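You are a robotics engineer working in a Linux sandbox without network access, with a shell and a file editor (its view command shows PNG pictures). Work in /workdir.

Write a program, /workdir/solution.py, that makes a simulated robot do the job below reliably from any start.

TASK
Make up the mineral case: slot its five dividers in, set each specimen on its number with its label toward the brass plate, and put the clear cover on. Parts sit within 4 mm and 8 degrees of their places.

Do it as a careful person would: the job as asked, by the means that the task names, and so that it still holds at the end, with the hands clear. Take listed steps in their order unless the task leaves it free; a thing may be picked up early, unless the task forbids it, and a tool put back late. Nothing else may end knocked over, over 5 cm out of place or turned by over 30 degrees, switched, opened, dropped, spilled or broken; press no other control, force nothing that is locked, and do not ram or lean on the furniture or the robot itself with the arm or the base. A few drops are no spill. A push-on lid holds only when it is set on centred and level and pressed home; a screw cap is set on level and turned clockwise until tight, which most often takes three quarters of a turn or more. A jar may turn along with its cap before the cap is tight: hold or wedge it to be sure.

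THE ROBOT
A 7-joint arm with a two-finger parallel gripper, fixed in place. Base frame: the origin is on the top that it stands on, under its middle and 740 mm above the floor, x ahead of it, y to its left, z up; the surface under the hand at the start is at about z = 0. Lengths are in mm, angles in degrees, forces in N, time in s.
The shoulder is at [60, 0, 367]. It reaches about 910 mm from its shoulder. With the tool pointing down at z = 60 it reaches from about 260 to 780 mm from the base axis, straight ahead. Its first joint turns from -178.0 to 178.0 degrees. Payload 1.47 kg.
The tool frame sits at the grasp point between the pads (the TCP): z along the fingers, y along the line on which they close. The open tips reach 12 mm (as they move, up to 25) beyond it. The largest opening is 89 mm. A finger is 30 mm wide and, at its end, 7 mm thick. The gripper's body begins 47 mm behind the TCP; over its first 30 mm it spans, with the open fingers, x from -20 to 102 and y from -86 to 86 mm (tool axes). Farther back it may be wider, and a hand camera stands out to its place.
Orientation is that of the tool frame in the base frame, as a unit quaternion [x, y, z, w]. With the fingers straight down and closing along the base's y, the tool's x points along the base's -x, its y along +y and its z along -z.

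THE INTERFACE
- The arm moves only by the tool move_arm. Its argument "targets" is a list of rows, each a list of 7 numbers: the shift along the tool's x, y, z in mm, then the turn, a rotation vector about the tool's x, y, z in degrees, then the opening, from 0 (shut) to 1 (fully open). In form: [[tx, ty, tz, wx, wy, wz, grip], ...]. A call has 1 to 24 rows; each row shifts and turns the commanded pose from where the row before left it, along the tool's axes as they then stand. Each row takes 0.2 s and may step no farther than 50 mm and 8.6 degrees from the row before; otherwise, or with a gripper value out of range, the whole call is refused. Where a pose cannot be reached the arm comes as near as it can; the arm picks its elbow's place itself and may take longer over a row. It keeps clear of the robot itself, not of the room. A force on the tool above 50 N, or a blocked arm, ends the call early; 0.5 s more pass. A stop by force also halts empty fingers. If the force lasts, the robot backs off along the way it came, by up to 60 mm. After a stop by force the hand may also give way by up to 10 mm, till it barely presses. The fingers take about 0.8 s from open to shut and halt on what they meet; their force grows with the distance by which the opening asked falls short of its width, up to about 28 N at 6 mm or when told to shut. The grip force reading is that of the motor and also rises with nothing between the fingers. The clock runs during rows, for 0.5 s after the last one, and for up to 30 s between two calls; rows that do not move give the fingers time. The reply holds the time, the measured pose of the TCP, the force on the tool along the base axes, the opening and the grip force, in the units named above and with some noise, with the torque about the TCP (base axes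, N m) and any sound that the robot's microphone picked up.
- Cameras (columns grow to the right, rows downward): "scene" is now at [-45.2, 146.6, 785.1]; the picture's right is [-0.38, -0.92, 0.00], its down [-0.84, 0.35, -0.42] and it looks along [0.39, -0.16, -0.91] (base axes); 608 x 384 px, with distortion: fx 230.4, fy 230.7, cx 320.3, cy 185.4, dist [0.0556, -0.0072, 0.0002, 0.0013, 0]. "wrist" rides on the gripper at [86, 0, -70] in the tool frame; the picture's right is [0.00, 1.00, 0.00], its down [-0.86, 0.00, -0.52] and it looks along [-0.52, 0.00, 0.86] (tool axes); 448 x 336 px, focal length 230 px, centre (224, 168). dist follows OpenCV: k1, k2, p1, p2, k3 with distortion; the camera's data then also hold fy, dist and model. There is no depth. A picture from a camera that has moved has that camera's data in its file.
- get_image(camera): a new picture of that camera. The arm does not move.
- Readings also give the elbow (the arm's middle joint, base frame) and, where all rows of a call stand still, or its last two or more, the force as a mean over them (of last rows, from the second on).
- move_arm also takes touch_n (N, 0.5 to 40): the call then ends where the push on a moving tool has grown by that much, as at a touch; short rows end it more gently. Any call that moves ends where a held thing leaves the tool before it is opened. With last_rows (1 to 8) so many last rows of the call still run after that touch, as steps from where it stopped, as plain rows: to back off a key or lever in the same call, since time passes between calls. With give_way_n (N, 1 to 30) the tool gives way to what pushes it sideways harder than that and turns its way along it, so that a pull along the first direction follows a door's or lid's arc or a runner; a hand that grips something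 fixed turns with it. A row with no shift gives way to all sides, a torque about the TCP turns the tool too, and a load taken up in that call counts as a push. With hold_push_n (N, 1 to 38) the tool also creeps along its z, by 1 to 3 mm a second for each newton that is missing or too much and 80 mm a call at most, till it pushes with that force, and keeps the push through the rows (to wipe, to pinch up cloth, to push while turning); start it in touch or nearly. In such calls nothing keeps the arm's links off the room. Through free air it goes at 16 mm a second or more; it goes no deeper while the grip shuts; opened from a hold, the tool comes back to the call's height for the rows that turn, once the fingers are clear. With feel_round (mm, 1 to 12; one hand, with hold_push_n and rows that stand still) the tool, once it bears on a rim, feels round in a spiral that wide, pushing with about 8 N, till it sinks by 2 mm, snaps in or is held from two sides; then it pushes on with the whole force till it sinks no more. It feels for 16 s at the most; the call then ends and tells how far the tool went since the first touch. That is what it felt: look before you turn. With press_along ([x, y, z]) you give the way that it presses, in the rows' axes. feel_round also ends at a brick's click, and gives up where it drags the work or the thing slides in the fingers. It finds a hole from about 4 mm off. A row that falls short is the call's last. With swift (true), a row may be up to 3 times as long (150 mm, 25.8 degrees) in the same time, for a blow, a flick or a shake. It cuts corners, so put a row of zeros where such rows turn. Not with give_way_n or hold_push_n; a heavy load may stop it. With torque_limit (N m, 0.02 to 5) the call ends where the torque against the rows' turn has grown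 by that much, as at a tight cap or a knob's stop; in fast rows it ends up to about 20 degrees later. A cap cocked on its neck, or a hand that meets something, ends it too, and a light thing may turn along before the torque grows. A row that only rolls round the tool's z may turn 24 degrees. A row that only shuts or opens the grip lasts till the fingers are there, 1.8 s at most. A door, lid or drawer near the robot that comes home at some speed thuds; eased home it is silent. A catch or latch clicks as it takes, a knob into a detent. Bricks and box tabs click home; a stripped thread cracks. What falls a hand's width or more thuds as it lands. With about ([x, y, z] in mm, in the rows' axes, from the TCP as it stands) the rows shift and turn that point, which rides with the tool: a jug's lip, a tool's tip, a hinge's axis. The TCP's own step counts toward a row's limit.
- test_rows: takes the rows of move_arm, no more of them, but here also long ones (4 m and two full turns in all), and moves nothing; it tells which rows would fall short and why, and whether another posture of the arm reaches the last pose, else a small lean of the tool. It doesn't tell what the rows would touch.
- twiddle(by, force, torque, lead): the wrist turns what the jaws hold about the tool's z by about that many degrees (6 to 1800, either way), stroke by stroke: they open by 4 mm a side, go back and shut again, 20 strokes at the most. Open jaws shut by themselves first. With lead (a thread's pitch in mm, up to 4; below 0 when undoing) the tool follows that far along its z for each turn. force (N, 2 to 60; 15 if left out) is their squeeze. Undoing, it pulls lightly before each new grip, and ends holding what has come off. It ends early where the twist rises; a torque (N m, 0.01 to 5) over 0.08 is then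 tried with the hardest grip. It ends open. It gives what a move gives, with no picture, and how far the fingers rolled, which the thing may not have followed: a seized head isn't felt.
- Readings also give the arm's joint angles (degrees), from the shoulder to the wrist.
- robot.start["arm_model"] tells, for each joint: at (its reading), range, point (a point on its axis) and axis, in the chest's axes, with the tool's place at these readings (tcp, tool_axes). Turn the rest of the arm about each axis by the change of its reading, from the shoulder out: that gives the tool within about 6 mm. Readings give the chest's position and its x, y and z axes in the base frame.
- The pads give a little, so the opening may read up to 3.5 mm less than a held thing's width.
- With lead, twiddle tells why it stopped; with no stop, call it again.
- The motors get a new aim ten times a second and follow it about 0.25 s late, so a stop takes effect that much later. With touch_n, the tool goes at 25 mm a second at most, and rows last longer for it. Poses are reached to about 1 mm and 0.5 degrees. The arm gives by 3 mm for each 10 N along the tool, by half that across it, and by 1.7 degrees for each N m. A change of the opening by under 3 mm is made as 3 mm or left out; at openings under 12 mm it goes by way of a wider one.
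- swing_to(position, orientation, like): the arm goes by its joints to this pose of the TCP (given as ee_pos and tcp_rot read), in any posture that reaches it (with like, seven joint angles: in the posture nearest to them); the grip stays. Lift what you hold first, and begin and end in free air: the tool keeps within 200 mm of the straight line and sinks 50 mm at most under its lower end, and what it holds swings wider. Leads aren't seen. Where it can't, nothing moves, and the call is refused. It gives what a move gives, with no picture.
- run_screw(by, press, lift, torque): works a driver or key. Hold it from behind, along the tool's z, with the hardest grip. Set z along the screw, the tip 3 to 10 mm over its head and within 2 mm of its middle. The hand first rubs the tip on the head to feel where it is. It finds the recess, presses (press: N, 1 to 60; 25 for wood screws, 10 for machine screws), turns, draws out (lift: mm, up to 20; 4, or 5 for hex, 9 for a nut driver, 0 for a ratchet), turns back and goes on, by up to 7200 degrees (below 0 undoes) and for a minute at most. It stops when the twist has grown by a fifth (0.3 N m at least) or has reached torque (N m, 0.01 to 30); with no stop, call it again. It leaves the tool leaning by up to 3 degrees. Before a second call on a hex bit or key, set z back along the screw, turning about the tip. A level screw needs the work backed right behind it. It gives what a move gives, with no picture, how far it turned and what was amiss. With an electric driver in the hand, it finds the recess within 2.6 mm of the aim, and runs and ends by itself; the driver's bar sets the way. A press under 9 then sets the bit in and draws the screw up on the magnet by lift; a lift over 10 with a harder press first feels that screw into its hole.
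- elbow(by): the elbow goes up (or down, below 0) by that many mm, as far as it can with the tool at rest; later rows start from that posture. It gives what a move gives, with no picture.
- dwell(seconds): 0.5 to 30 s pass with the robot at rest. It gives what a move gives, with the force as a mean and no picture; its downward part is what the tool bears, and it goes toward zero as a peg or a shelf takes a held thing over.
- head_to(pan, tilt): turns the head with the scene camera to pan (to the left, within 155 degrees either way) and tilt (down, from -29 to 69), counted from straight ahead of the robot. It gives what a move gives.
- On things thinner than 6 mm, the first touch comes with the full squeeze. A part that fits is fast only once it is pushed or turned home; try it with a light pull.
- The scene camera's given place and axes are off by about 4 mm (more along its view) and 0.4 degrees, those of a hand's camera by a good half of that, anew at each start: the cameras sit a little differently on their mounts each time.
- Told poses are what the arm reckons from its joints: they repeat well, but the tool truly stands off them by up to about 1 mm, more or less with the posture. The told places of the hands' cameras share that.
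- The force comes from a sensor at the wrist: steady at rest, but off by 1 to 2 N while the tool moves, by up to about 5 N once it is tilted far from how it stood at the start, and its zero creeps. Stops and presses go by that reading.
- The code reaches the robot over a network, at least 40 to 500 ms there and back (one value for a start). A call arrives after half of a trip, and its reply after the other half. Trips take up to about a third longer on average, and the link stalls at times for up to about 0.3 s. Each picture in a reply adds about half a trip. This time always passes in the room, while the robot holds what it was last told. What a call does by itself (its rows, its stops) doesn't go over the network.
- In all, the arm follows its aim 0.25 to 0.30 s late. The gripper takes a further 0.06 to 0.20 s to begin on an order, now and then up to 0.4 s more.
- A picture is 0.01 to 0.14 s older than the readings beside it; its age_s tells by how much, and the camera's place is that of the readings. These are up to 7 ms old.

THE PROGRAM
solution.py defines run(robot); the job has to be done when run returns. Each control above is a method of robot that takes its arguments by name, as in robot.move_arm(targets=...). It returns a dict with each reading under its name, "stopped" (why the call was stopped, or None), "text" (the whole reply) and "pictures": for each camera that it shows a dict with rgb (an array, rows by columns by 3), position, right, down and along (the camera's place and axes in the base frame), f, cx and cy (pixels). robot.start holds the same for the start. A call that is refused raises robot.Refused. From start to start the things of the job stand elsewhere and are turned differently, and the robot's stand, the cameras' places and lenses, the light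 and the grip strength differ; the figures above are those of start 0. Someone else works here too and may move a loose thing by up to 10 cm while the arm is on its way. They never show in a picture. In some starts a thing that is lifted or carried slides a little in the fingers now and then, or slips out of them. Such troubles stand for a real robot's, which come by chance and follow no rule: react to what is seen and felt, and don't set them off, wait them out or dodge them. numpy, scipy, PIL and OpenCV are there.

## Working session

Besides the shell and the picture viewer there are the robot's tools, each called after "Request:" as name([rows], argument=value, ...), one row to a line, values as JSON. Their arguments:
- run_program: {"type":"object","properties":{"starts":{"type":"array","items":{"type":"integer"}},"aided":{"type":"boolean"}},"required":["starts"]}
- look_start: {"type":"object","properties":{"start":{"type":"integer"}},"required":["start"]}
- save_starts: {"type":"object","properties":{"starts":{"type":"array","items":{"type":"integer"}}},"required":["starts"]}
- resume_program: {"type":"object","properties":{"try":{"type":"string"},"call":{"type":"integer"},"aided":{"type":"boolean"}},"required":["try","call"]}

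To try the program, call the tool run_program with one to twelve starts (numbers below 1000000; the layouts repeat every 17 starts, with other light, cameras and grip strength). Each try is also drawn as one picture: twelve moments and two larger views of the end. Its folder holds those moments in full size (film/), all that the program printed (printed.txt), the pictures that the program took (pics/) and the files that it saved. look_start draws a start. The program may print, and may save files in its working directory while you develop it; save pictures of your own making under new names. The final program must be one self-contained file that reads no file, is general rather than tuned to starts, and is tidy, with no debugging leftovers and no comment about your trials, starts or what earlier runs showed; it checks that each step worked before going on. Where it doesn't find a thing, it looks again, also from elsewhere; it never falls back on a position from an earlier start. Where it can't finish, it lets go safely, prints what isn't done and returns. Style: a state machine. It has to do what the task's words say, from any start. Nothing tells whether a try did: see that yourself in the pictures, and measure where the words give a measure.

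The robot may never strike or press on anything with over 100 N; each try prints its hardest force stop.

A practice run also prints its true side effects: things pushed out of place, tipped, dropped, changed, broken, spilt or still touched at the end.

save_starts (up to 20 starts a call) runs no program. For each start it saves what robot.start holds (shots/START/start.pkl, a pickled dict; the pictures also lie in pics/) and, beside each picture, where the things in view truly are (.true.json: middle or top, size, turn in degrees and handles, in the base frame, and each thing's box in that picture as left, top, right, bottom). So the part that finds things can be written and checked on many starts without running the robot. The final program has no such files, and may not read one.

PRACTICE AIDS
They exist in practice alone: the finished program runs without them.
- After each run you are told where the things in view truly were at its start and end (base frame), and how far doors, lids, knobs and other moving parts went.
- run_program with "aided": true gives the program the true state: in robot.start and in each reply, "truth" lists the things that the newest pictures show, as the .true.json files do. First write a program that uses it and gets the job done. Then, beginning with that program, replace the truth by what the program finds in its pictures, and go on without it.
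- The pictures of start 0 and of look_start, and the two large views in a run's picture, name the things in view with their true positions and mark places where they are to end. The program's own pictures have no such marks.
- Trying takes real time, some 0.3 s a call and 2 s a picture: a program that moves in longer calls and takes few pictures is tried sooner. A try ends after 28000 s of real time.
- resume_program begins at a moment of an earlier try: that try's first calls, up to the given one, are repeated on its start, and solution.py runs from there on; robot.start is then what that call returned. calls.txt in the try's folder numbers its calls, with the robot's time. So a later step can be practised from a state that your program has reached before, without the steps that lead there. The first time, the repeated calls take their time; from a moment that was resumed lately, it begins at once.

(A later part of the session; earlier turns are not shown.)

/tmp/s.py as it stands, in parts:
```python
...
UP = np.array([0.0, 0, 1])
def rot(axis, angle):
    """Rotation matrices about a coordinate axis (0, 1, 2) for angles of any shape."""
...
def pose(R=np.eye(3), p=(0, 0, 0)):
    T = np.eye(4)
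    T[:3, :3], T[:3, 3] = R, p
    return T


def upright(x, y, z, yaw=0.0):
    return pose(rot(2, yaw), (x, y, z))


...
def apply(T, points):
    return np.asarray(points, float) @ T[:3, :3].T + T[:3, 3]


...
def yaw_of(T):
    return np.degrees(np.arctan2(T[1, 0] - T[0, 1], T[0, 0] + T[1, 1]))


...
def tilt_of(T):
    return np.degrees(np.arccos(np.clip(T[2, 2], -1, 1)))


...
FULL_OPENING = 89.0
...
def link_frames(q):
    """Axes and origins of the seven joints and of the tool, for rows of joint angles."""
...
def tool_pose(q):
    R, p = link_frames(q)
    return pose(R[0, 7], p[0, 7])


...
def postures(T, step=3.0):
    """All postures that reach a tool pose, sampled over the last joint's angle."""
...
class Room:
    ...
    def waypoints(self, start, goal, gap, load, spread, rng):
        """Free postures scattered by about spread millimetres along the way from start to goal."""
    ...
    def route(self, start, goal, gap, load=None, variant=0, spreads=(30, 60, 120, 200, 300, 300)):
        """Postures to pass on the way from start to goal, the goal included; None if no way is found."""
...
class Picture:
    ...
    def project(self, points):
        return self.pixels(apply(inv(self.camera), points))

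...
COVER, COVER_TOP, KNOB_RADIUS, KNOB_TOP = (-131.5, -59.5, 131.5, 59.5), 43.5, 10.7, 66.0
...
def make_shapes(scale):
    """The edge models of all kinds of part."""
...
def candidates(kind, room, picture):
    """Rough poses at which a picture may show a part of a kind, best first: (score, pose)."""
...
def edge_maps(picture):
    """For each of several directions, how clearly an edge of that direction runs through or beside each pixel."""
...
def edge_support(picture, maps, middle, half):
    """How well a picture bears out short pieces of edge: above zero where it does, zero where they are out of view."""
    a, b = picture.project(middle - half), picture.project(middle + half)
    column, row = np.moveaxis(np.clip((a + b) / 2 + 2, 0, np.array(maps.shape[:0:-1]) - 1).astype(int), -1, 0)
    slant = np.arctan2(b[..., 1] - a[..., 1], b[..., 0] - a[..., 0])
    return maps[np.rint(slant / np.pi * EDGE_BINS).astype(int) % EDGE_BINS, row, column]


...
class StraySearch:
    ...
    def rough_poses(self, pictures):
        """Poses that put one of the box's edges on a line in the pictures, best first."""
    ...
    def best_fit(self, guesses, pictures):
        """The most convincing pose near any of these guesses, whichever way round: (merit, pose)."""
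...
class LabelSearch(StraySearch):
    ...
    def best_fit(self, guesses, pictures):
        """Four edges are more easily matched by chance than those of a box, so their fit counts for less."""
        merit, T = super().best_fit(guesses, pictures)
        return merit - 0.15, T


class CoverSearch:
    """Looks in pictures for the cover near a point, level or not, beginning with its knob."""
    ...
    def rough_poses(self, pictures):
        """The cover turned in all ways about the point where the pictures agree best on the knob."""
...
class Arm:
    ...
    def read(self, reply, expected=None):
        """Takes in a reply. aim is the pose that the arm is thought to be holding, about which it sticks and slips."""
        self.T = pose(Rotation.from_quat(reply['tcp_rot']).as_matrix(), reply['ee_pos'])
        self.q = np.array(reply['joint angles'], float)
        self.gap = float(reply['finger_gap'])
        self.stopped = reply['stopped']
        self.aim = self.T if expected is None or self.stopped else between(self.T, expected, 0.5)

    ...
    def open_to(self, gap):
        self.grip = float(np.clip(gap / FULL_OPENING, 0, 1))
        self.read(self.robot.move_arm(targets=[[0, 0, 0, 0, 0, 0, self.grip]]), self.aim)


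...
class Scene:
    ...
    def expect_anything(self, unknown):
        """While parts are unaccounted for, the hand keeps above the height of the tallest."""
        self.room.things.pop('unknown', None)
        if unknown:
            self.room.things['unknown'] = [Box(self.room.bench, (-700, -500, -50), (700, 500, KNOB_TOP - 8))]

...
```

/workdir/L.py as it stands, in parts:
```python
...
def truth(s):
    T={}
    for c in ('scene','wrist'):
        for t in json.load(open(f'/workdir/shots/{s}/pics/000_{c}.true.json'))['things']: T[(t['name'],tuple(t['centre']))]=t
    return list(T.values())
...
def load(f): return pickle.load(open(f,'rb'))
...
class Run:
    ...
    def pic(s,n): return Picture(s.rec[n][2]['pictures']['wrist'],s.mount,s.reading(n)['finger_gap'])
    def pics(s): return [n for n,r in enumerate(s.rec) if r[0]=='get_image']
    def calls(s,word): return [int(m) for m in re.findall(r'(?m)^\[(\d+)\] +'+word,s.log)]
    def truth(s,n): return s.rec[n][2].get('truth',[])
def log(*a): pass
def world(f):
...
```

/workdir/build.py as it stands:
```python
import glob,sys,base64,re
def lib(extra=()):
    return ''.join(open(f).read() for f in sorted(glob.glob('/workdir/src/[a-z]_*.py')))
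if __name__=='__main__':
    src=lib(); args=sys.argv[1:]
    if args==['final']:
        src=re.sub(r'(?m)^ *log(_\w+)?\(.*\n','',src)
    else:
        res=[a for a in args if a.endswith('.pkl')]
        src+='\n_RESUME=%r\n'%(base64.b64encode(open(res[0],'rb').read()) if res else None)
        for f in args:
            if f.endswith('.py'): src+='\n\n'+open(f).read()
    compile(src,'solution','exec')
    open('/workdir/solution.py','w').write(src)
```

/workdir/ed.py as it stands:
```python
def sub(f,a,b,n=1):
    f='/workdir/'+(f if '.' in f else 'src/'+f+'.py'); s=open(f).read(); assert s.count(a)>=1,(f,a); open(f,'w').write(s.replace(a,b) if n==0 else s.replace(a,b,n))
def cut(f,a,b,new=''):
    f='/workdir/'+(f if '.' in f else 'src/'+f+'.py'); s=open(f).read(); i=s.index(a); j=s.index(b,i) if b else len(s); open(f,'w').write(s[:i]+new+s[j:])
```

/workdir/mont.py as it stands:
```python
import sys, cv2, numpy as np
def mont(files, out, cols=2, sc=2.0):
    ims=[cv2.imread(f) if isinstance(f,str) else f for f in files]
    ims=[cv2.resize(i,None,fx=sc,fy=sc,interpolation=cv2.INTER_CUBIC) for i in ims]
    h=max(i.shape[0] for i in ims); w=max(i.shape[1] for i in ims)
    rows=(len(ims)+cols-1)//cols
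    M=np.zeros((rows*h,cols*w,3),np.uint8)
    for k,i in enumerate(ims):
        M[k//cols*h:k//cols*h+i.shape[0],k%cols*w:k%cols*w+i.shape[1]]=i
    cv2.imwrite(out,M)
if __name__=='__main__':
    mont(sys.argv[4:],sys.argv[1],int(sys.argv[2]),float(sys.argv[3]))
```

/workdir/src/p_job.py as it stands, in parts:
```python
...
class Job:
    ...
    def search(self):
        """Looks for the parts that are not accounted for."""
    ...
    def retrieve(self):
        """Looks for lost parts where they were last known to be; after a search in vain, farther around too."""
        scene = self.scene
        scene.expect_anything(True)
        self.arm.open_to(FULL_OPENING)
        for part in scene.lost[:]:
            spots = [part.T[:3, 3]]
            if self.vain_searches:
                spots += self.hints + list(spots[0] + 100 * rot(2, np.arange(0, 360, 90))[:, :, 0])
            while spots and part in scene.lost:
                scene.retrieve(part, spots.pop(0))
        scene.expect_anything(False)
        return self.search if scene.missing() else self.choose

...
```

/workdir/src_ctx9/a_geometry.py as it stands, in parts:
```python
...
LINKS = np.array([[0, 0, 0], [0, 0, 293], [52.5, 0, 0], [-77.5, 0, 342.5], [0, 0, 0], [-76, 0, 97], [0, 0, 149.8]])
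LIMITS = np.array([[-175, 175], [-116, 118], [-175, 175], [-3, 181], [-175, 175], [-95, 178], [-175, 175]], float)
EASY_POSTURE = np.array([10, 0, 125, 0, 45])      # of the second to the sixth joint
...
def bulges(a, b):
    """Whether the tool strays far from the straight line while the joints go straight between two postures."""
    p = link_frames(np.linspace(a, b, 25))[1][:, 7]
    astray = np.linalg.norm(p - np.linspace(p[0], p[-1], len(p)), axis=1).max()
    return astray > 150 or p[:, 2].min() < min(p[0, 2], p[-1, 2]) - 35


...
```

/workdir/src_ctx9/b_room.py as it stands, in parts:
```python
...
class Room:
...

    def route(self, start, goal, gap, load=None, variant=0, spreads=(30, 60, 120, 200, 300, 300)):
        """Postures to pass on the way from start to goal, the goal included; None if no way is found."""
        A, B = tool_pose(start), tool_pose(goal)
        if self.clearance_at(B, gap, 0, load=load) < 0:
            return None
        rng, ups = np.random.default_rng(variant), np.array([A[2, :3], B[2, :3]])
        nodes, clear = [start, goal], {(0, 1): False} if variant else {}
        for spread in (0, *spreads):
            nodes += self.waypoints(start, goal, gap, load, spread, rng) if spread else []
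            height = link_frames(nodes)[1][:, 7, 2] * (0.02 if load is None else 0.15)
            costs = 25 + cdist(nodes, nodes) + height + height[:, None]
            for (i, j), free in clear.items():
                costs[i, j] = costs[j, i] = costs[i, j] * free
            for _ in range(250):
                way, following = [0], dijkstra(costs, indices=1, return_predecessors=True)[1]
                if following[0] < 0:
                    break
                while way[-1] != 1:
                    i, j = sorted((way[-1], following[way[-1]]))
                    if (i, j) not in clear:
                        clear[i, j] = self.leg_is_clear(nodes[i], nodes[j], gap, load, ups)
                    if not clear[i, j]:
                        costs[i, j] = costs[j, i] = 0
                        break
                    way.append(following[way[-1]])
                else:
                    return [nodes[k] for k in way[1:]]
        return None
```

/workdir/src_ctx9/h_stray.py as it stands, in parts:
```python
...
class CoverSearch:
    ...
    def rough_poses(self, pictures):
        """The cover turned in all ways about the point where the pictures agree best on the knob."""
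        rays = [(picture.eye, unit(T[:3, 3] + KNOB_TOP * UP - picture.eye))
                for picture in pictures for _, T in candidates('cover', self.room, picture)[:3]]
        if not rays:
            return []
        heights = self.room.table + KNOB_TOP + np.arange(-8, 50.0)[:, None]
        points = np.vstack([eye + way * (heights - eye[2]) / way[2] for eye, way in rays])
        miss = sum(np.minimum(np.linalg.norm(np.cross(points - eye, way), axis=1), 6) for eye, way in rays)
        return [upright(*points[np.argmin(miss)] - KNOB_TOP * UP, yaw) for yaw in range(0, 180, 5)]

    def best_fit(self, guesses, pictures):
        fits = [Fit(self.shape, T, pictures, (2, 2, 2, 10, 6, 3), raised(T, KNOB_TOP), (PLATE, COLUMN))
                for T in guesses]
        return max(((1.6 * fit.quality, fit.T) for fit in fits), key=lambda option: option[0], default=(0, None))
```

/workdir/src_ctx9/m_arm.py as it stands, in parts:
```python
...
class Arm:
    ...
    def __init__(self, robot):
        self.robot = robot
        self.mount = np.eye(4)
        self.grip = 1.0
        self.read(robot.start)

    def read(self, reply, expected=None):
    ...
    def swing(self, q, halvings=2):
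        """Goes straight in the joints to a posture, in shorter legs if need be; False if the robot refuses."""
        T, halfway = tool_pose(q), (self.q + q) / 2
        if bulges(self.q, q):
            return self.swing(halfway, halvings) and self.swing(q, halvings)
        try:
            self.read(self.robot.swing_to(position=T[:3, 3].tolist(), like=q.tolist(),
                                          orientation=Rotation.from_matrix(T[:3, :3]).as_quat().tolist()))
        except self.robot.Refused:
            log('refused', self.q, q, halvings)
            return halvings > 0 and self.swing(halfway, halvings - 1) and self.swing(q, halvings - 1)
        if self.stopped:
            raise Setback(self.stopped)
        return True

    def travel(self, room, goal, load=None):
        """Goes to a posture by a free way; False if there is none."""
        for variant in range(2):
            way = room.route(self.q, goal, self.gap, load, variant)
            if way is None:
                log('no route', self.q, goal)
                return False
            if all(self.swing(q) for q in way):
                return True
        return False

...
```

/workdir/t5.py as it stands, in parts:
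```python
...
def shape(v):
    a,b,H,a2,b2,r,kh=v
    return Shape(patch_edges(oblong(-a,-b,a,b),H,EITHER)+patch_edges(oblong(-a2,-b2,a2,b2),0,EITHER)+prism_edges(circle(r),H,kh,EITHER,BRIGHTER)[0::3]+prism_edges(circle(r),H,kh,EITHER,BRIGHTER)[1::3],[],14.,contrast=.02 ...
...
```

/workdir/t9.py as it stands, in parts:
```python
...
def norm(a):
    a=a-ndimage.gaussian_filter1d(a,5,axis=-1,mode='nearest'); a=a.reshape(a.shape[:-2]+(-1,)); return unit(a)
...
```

```bash
cd /workdir && cat > t75.py <<'EOF'
from L import *
rows=load('swings.pkl')
r=[r for r in rows if r[0]=='045_start5' and r[1]==184][0]; a,b,c=map(np.array,r[2:5])
Q=postures(tool_pose(b),1.0); s=(Q-a)@(c-a)/((Q-a)**2).sum(1); e=np.linalg.norm(a+s[:,None]*(Q-a)-c,axis=1); k=np.argmin(e); print(Q[k],s[k],e[k])
# duration against joint travel: detours show as long durations
X=[]
for r in rows:
    if r[6]: continue
    a,b=np.array(r[2]),np.array(r[4]); p=link_frames(np.linspace(a,b,25))[1][:,7]
    X.append((*np.abs(b-a),np.linalg.norm(np.diff(p,axis=0),axis=1).sum(),min(p[0,2],p[-1,2])-p[:,2].min(),abs(tilt_of(tool_pose(a))-tilt_of(tool_pose(b))),r[5]))
X=np.array(X); print([(X[:,8]>v).sum() for v in (10,15,20,25,30)],[(X[:,9]>v).sum() for v in (45,60,80,100)],[(X[:,5]>v).sum() for v in (60,80,100)])
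print(X[X[:,9]>95][:14].round(1))
EOF
python3 t75.py
```

```text
[ 53.36  53.13   0.98  96.24  32.11 131.9  107.  ] 0.5502525382533779 60.90796907998246
[np.int64(348), np.int64(195), np.int64(114), np.int64(31), np.int64(9)] [np.int64(165), np.int64(117), np.int64(103), np.int64(79)] [np.int64(209), np.int64(108), np.int64(90)]
[[ 37.8  32.9   1.   37.4  56.7 100.6  11.3 324.8  21.6 104.7   3.2]
 [ 24.8  30.    0.   32.4  52.2 101.1  29.7 334.9  23.7 104.6   3.1]
 [ 26.7  28.7   1.   30.5  53.  100.2   2.4 339.5  23.6 104.8   3.2]
 [  5.1  59.5  15.7  81.8  22.4 123.   92.8 299.3  20.1 104.5   4.7]
 [ 21.6  42.3  10.8  59.7  27.8 117.9   6.3 276.3  24.9 104.8   3.2]
 [  5.   49.7   1.8  77.4  13.3 132.1 154.4 248.9  21.5 104.7   5.4]
 [  0.4  49.2   2.7  76.9   8.1 132.3   7.5 253.3  21.7 104.9   3.5]
 [ 55.2  23.   10.8  18.1  54.4  87.6  42.9 347.9  28.1 104.7   2.8]
 [ 52.1  29.4   9.3  40.2  11.4 112.8  31.5 386.4  25.3 104.6   3.3]
 [  9.9  57.2   0.7  89.2  22.3 135.4   3.7 215.4  17.2 104.8   3.6]
 [  7.8  58.4   3.1  89.9  10.7 135.2  28.6 215.6  14.4 103.9   3.7]
 [  4.   55.4   0.8  86.1   9.5 135.5   2.  208.7  17.4 104.9   3.6]
 [  1.1  48.5   2.1  75.7   6.2 131.9   2.  250.2  21.4 104.6   3.5]
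 [ 30.6  46.2  11.3  70.8  12.3 127.8  68.1 258.6  23.  104.5   4.2]]
```

```bash
cd /workdir && grep -E "move_arm.* q \[1[23][0-9]," runs/03[3-7]*/trace.txt runs/04[45]*/trace.txt | cut -d: -f1 | uniq -c; python3 - <<'EOF'
import glob,re,numpy as np
q=[]
for f in glob.glob('runs/03[3-7]*/trace.txt'):
    for l in open(f):
        m=re.match(r'\d+ (\w+) .*? q \[(-?\d+), (-?\d+)',l)
        if m: q.append((m[1]=='move_arm',int(m[2]),int(m[3])))
q=np.array(q); print([(np.sort(q[q[:,0]==k,2])[:12],np.sort(q[q[:,0]==k,1])[-12:]) for k in (1,0)])
EOF
for s in shots/*/start.pkl; do echo $s; done | python3 -c "
import sys,pickle,numpy as np
Q=np.array([pickle.load(open(l.strip(),'rb'))['joint angles'] for l in sys.stdin]); print(Q.min(0),Q.max(0))"
```

```text
      1 runs/044_start20/trace.txt
     53 runs/045_start5/trace.txt
[(array([-45, -22, -22, -21, -21, -20, -19, -19, -18, -17, -17, -14]), array([ 96,  96,  97, 101, 101, 102, 102, 103, 107, 112, 112, 112])), (array([-48, -46, -45, -45, -44, -40, -37, -37, -36, -36, -35, -35]), array([103, 103, 104, 107, 107, 110, 112, 116, 117, 119, 122, 122]))]
[-102.6  -54.9 -113.5  103.6  -49.5   46.1 -152. ] [ 97.8  62.3  96.7 155.5  54.8  91.2 164.9]
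```

```bash
cd /workdir && cat > e_.py <<'EOF'
from ed import *
sub('a_geometry',"LIMITS = np.array([[-175, 175], [-116, 118],","# The joints' ranges, less the postures that reach round the camera's pole or lean far back.\nLIMITS = np.array([[-175, 135], [-76, 118],")
sub('a_geometry',"min(p[0, 2], p[-1, 2]) - 35","min(p[0, 2], p[-1, 2]) - 15")
sub('b_room','''    def route(self, start, goal, gap, load=None, variant=0, spreads=(30, 60, 120, 200, 300, 300)):
        """Postures to pass on the way from start to goal, the goal included; None if no way is found."""
''','''    def route(self, start, goal, gap, load=None, variant=0, spreads=(30, 60, 120, 200, 300, 300), trail=()):
        """Postures to pass on the way from start to goal, the goal included; None if no way is found.

        As a last resort the way leads through trail, postures in which the arm has been before.
        """
''')
sub('b_room','''        for spread in (0, *spreads):
            nodes += self.waypoints(start, goal, gap, load, spread, rng) if spread else []
''','''        for more in ((), *(self.waypoints(start, goal, gap, load, spread, rng) for spread in spreads), trail):
            nodes += more
''')
sub('m_arm',"        self.grip = 1.0\n","        self.grip = 1.0\n        self.trail = []\n")
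sub('m_arm',"""        try:
            self.read(self.robot.swing_to(""","""        self.trail.append(self.q)
        try:
            self.read(self.robot.swing_to(""")
sub('m_arm',"room.route(self.q, goal, self.gap, load, variant)","room.route(self.q, goal, self.gap, load, variant, trail=self.trail[-25:])")
cut('p_job','''        """Looks for lost parts where they were last known''','            while spots and','''        """Looks for lost parts where they were last known to be and around there, farther after each search in vain."""
        scene, rounds = self.scene, 1 + self.vain_searches
        scene.expect_anything(True)
        self.arm.open_to(FULL_OPENING)
        around = 100 * min(rounds, 2) * rot(2, np.arange(0, 360, 90 / min(rounds, 2)))[:, :, 0]
        for part in scene.lost[:]:
            spots = [part.T[:3, 3], *self.hints[::-1], *filter(self.room.on_bench, part.T[:3, 3] + around)]
''')
sub('p_job',"""        scene, rounds = self.scene, 1 + self.vain_searches
""","""        scene, rings = self.scene, min(2, 1 + self.vain_searches)
""")
sub('p_job',"""        around = 100 * min(rounds, 2) * rot(2, np.arange(0, 360, 90 / min(rounds, 2)))[:, :, 0]
""","""        around = [100 * ring * rot(2, yaw)[:, 0] for ring in range(1, rings + 1) for yaw in range(0, 360, 90 // ring)]
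""")
sub('p_job',"and around there, farther after each search in vain.","and around there; farther after a search in vain.")
EOF
python3 e_.py && python3 build.py devwrap.py && python3 lint.py | head -4; cat > t76.py <<'EOF'
from L import *
S,_=world('runs/045_start5/state0484.pkl' if 0 else sorted(glob.glob('runs/045_start5/state04*.pkl'))[-1]); R=S.room; S.expect_anything(True)
rows=[r for r in load('swings.pkl') if r[0]=='045_start5' and r[1]<712]
trail=[np.array(r[2]) for r in rows][-25:]; a=np.array(rows[-1][4]); t=time.time()
print(R.route(a,np.array([37.9,-3.2,30.8,153.8,32.2,58.5,24.]),88.8,trail=trail),time.time()-t)
EOF
python3 t76.py
```

```text
unused top ['_time']
attrs never read []
unused in own_edges {'T'}
undefined top x
None 0.7002034187316895
```

```bash
cd /workdir && cp src_ctx9/b_room.py src_ctx9/m_arm.py src/ && python3 build.py devwrap.py && cat > t77.py <<'EOF'
from L import *
for run,n,target in (('045_start11',907,None),('045_start11',923,None),('045_start11',980,None),('045_start13',715,None),('045_start1',935,None),('045_start10',843,None)):
    r=Run(run); S,_=world(r.d+'/state%04d.pkl'%max(k for k in r.states if k<n-20)); S.shapes=make_shapes(S.scale)
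    a=max(c for c in r.calls('STATE retrieve') if c<n); prev=[c for c in r.calls('NOTE stray') if a<c<n]; a=max([a]+prev)
    N=[k for k in r.pics() if a<k<=n]; P=[r.pic(k) for k in N]
    tr=[t for k in N for t in r.truth(k) if 'cover' in t['name']]
    X=CoverSearch(S.room,None,S.shapes['cover']); G=X.rough_poses(P[:4]); m,T=X.best_fit(G,P[:4])
    print(run,n,N,'knob',apply(G[0],KNOB_TOP*UP),round(m,2),T[:3,3],round(yaw_of(T)),round(tilt_of(T)),[(t['centre'],t['yaw'],t['tilt']) for t in tr[:1]])
    for p in P[:4]: print('   ',[(round(float(s),2),np.int32(p.project(T[:3,3]+KNOB_TOP*UP)).tolist()) for s,T in candidates('cover',S.room,p)[:3]],np.int32(p.project(apply(G[0],KNOB_TOP*UP))))
    cv2.imwrite('/tmp/c%d.png'%n,np.hstack([p.rgb[:,:,::-1] for p in P[:4]]))
cv2.imwrite('view/a.png',cv2.resize(np.vstack([cv2.imread('/tmp/c%d.png'%n) for n in (907,980,715)]),None,fx=.8,fy=.8,interpolation=cv2.INTER_AREA))
EOF
python3 t77.py
```

```text
045_start11 907 [901, 903, 905, 907] knob [226.45 267.3   82.69] 0.59 [234.79 273.91  18.53] 2 8 []
    [(0.69, [220, 169]), (0.59, [233, 113]), (0.49, [240, 153])] [221 166]
    [(0.77, [220, 113]), (0.53, [165, 91]), (0.5, [167, 60])] [221 117]
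    [(0.65, [220, 189]), (0.54, [222, 147]), (0.51, [142, 111])] [220 189]
    [(0.61, [228, 196]), (0.59, [228, 188]), (0.48, [331, 102])] [229 188]
045_start11 923 [909, 911, 913, 916, 919, 921, 923] knob [208.2  102.41  56.69] 0.64 [223.5  102.3   -8.24] 40 18 []
    [(0.42, [404, 236])] [404 236]
    [] [543  17]
    [] [466 234]
    [(0.58, [204, 253]), (0.42, [223, 249])] [236 261]
045_start11 980 [968, 970, 972, 974, 976, 978, 980] knob [482.66  27.04  57.69] 1.09 [481.71  26.61  -2.4 ] 150 0 []
    [(0.82, [223, 159]), (0.55, [188, 331]), (0.53, [188, 323])] [222 159]
    [(0.65, [222, 172]), (0.4, [95, 143])] [222 171]
    [(0.87, [222, 162]), (0.41, [163, 122]), (0.41, [175, 232])] [222 162]
    [(0.89, [223, 131])] [222 130]
045_start13 715 [703, 705, 707, 709, 711, 713, 715] knob [ 343.41 -141.79   81.46] 0.58 [ 332.   -156.23   21.27] 13 17 []
    [(0.81, [198, 156]), (0.54, [222, 177]), (0.43, [195, 275])] [199 154]
    [(0.6, [230, 181]), (0.58, [228, 170]), (0.48, [129, 136])] [227 171]
    [(0.64, [236, 130]), (0.63, [250, 160]), (0.56, [198, 136])] [250 159]
    [(0.66, [226, 94]), (0.57, [196, 153]), (0.49, [302, 149])] [226  94]
045_start1 935 [925, 927, 929, 931, 933, 935] knob [227.55 267.31  84.69] 0.68 [223.01 257.44  15.65] 173 10 []
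    [(0.67, [375, 223]), (0.63, [369, 215]), (0.46, [306, 164])] [369 217]
    [(0.69, [263, 316]), (0.41, [253, 222]), (0.4, [262, 199])] [263 316]
    [(0.51, [46, 207]), (0.5, [210, 247])] [116 252]
    [(0.71, [243, 256]), (0.58, [243, 262]), (0.46, [310, 194])] [243 256]
045_start10 843 [831, 833, 835, 837, 839, 841, 843] knob [324.33 103.14  74.01] 0.99 [327.23  98.56  14.83] 135 5 []
    [(0.63, [294, 183]), (0.44, [292, 108]), (0.42, [299, 145])] [294 183]
    [(0.72, [177, 210])] [177 210]
    [(0.65, [153, 165])] [153 170]
    [(0.85, [201, 91]), (0.46, [151, 118]), (0.44, [92, 70])] [202  91][ WARN:0@7.194] global loadsave.cpp:1063 imwrite_ Unsupported depth image for selected encoder is fallbacked to CV_8U.
```

View /workdir/view/a.png

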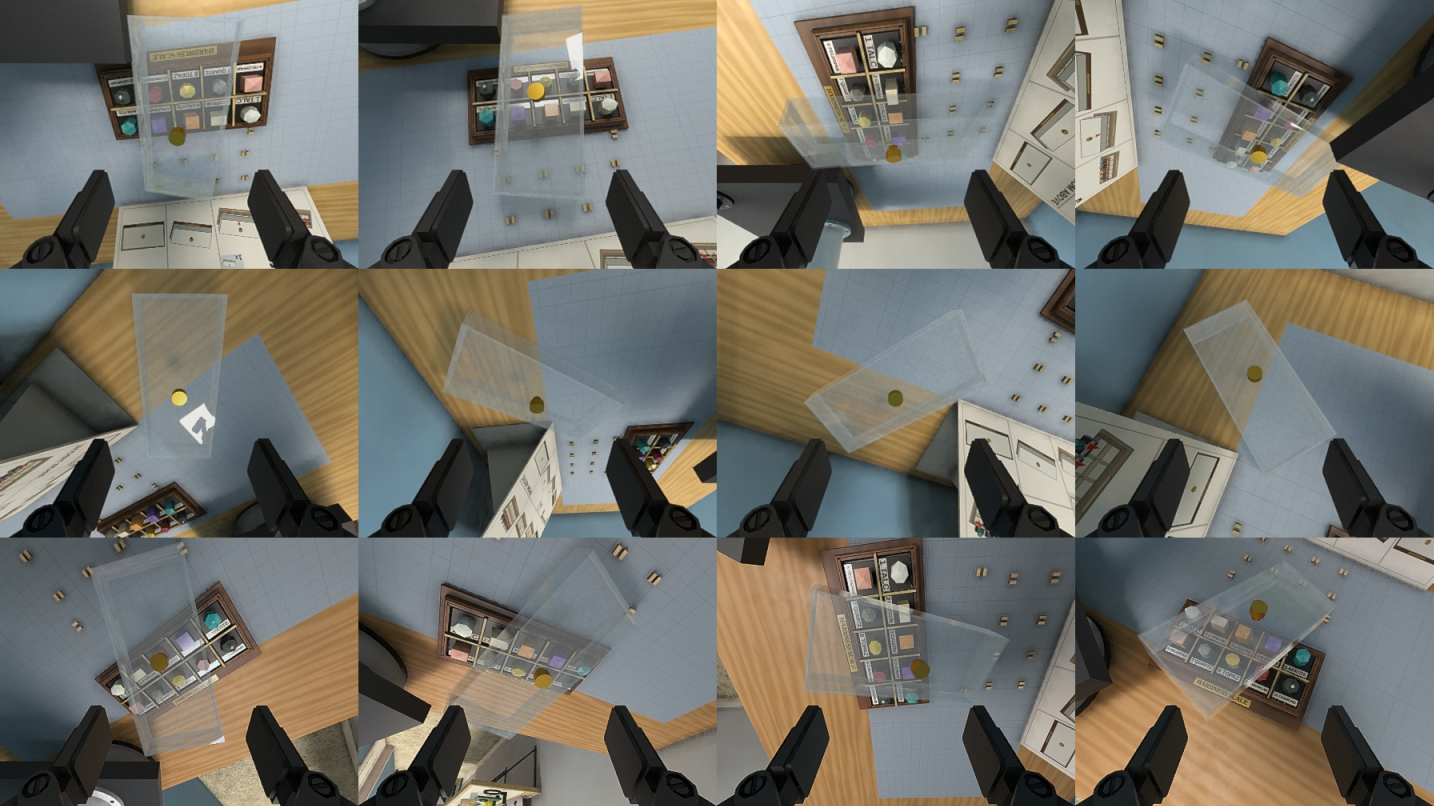

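```bash
cd /workdir && cat > e_.py <<'EOF'
from ed import *
sub('h_stray','''        """The cover turned in all ways about the point where the pictures agree best on the knob."""''','''        """The cover turned about the point where the pictures agree best on the knob, the likeliest ways first."""''')
sub('h_stray',"""        return [upright(*points[np.argmin(miss)] - KNOB_TOP * UP, yaw) for yaw in range(0, 180, 5)]
""","""        knob, angles = points[np.argmin(miss)], np.mgrid[0:180:2, -15:16:3, -30:31:5].reshape(3, -1).T
        R = Rotation.from_euler('ZYX', angles, degrees=True).as_matrix().transpose(0, 2, 1)
        middle, half = (self.shape.middle - KNOB_TOP * UP) @ R + knob, self.shape.half @ R
        score = sum(edge_support(picture, edge_maps(picture), middle, half).sum(1) for picture in pictures)
        return [pose(R[k].T, knob - KNOB_TOP * R[k, 2]) for k in np.argsort(-score)[:36]]
""")
sub('h_stray',"(2, 2, 2, 10, 6, 3)","(2, 2, 2, 3, 2, 1.5)")
EOF
python3 e_.py; cat > t77.py <<'EOF'
from L import *
for d in sorted(glob.glob('runs/0[34]*')):
  if not glob.glob(d+'/rec*') or 'stray the cover' not in open(d+'/log.txt').read(): continue
  run=d[5:]; r=Run(run+'/../'+run) if 0 else None
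  r=Run.__new__(Run); r.d=d; r.rec=sum((load(f) for f in sorted(glob.glob(d+'/rec*.pkl'))),[]); r.log=open(d+'/log.txt').read(); r.states={int(f[-8:-4]):load(f) for f in sorted(glob.glob(d+'/state*.pkl'))}; r.mount=r.states[min(r.states)]['mount']
  for n in r.calls('NOTE stray the cover'):
    S,_=world(r.d+'/state%04d.pkl'%max(k for k in r.states if k<n-5)); S.shapes=make_shapes(S.scale)
    a=max(c for c in r.calls('STATE retrieve') if c<n); prev=[c for c in r.calls('NOTE stray') if a<c<n]; a=max([a]+prev)
    N=[k for k in r.pics() if a<k<=n]; P=[r.pic(k) for k in N]; t=time.time()
    X=CoverSearch(S.room,None,S.shapes['cover']); G=X.rough_poses(P[:4]); m,T=X.best_fit(G,P[:4])
    if T is None: print(run,n,'none'); continue
    m2,T2=X.best_fit([T],P)
    print(run,n,len(N),re.search(r'\[%d\] NOTE stray the cover (\S+)'%n,r.log)[1],'->',round(m,2),round(m2,2),T[:3,3].round(),round(yaw_of(T)),round(tilt_of(T)),round(tilt_of(T2)),round(time.time()-t))
EOF
timeout 570 python3 t77.py
```

```text
034_start140 801 7 1.13 -> 1.15 1.14 [ 287. -177.   10.] 176 10 10 4
034_start140 829 7 1.18 -> 1.2 1.18 [  26. -433.   -7.] 9 0 0 4
034_start154 733 7 1.00 -> 0.69 1.0 [ 271. -215.   18.] 174 20 10 4
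034_start154 761 7 0.99 -> 0.99 0.99 [  44. -431.   -8.] 150 0 0 4
034_start155 891 7 1.25 -> 1.26 1.25 [199. 344.  27.] 76 16 16 4
034_start155 919 7 1.21 -> 1.25 1.21 [  7. 434.  -1.] 60 0 0 4
034_start155 944 7 1.23 -> 1.29 1.23 [ -5. 498.  -1.] 60 0 0 4
035_start123 507 7 1.21 -> 1.22 1.21 [  -9. -406.   -8.] 139 0 0 4
035_start131 721 7 0.71 -> 0.64 0.64 [215. 559.  -2.] 92 1 0 4
036_start214 528 7 1.11 -> 1.08 1.11 [ 342. -231.   -6.] 59 0 0 4
045_start1 935 7 1.07 -> 1.11 1.07 [ 286. -277.   19.] 51 11 11 5
045_start1 963 7 1.20 -> 1.21 1.2 [  43. -433.   -7.] 30 0 0 4
045_start10 843 7 1.01 -> 0.99 1.01 [327.  99.  15.] 135 5 6 4
045_start10 871 7 0.95 -> 1.0 0.95 [ 288. -361.   -6.] 31 0 0 4
045_start11 907 4 0.59 -> 0.91 0.9 [222. 279.  31.] -2 11 11 4
045_start11 923 7 0.63 -> 0.65 0.45 [226. 102.  -6.] 38 18 18 3
045_start11 937 7 0.56 -> 1.03 0.99 [222. 279.  32.] -2 12 12 3
045_start11 951 7 0.97 -> 0.99 0.97 [222. 278.  31.] -2 12 12 4
045_start11 980 7 0.79 -> 1.1 1.09 [482.  27.  -2.] 150 0 0 4
045_start11 994 7 0.74 -> 1.05 1.0 [482.  27.  -2.] 150 0 0 4
045_start11 1010 7 1.16 -> 1.17 1.16 [482.  26.  -2.] 150 0 0 4
045_start13 715 7 0.60 -> 0.74 0.69 [ 327. -162.   17.] 17 23 23 5
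045_start13 899 7 1.18 -> 1.17 1.18 [ 258. -200.   21.] 33 12 12 4
045_start13 928 7 1.22 -> 1.25 1.22 [405. 257.  -6.] 150 1 0 4
045_start7 785 7 0.88 -> 0.85 0.87 [ 339. -214.   -4.] 55 0 0 4
```

```bash
cd /workdir && python3 build.py devwrap.py && rm -rf src_ctx9 && cp -r src src_ctx9 && cat ev.py | head -40
```

```text
import re,sys,glob
pat=re.compile("RIGHT|SETBACK|SLID|NOT IN|NO PLAN|no way|no route|refused|blocked|will not|Traceback|Error|touched|staged|found again|DONE|NOTE")
for f in sorted(glob.glob('/workdir/runs/'+sys.argv[1]+'*/log.txt')):
    out=[];last=None;part=''
    for l in open(f):
        if '] plan' in l: part=re.sub(r'.*plan (specimen \d+ \(|a |the )?(\w+).*\n',r'\2',l)
        m=pat.search(l)
        if not m: continue
        k=m[0]; n=l.split(']')[0][1:]
        if k==last and k in('blocked','refused','no route'): out[-1]+='+'; continue
        last=k; rest=re.sub(r'specimen \d+ |array|[()]|np.float64','',re.sub(' +',' ',l[m.end():].strip()))
        if k=='SETBACK': rest='SLIP' if 'left the' in rest else rest[:45]; out.append(f'{n} {part} {rest}')
        elif k=='found again': out+=['found '+rest[:5]] if out or 'False' in rest else []
        elif k in('DONE','NO PLAN','Error','NOTE','RIGHT'): out.append(f'{n} {k} {rest[:(45 if k=='NOTE' else 18 if k=='RIGHT' else 160)]}')
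        else: out.append(f'{n} {part} {k}')
    print('==',f.split('/')[-2],'; '.join(out))
```

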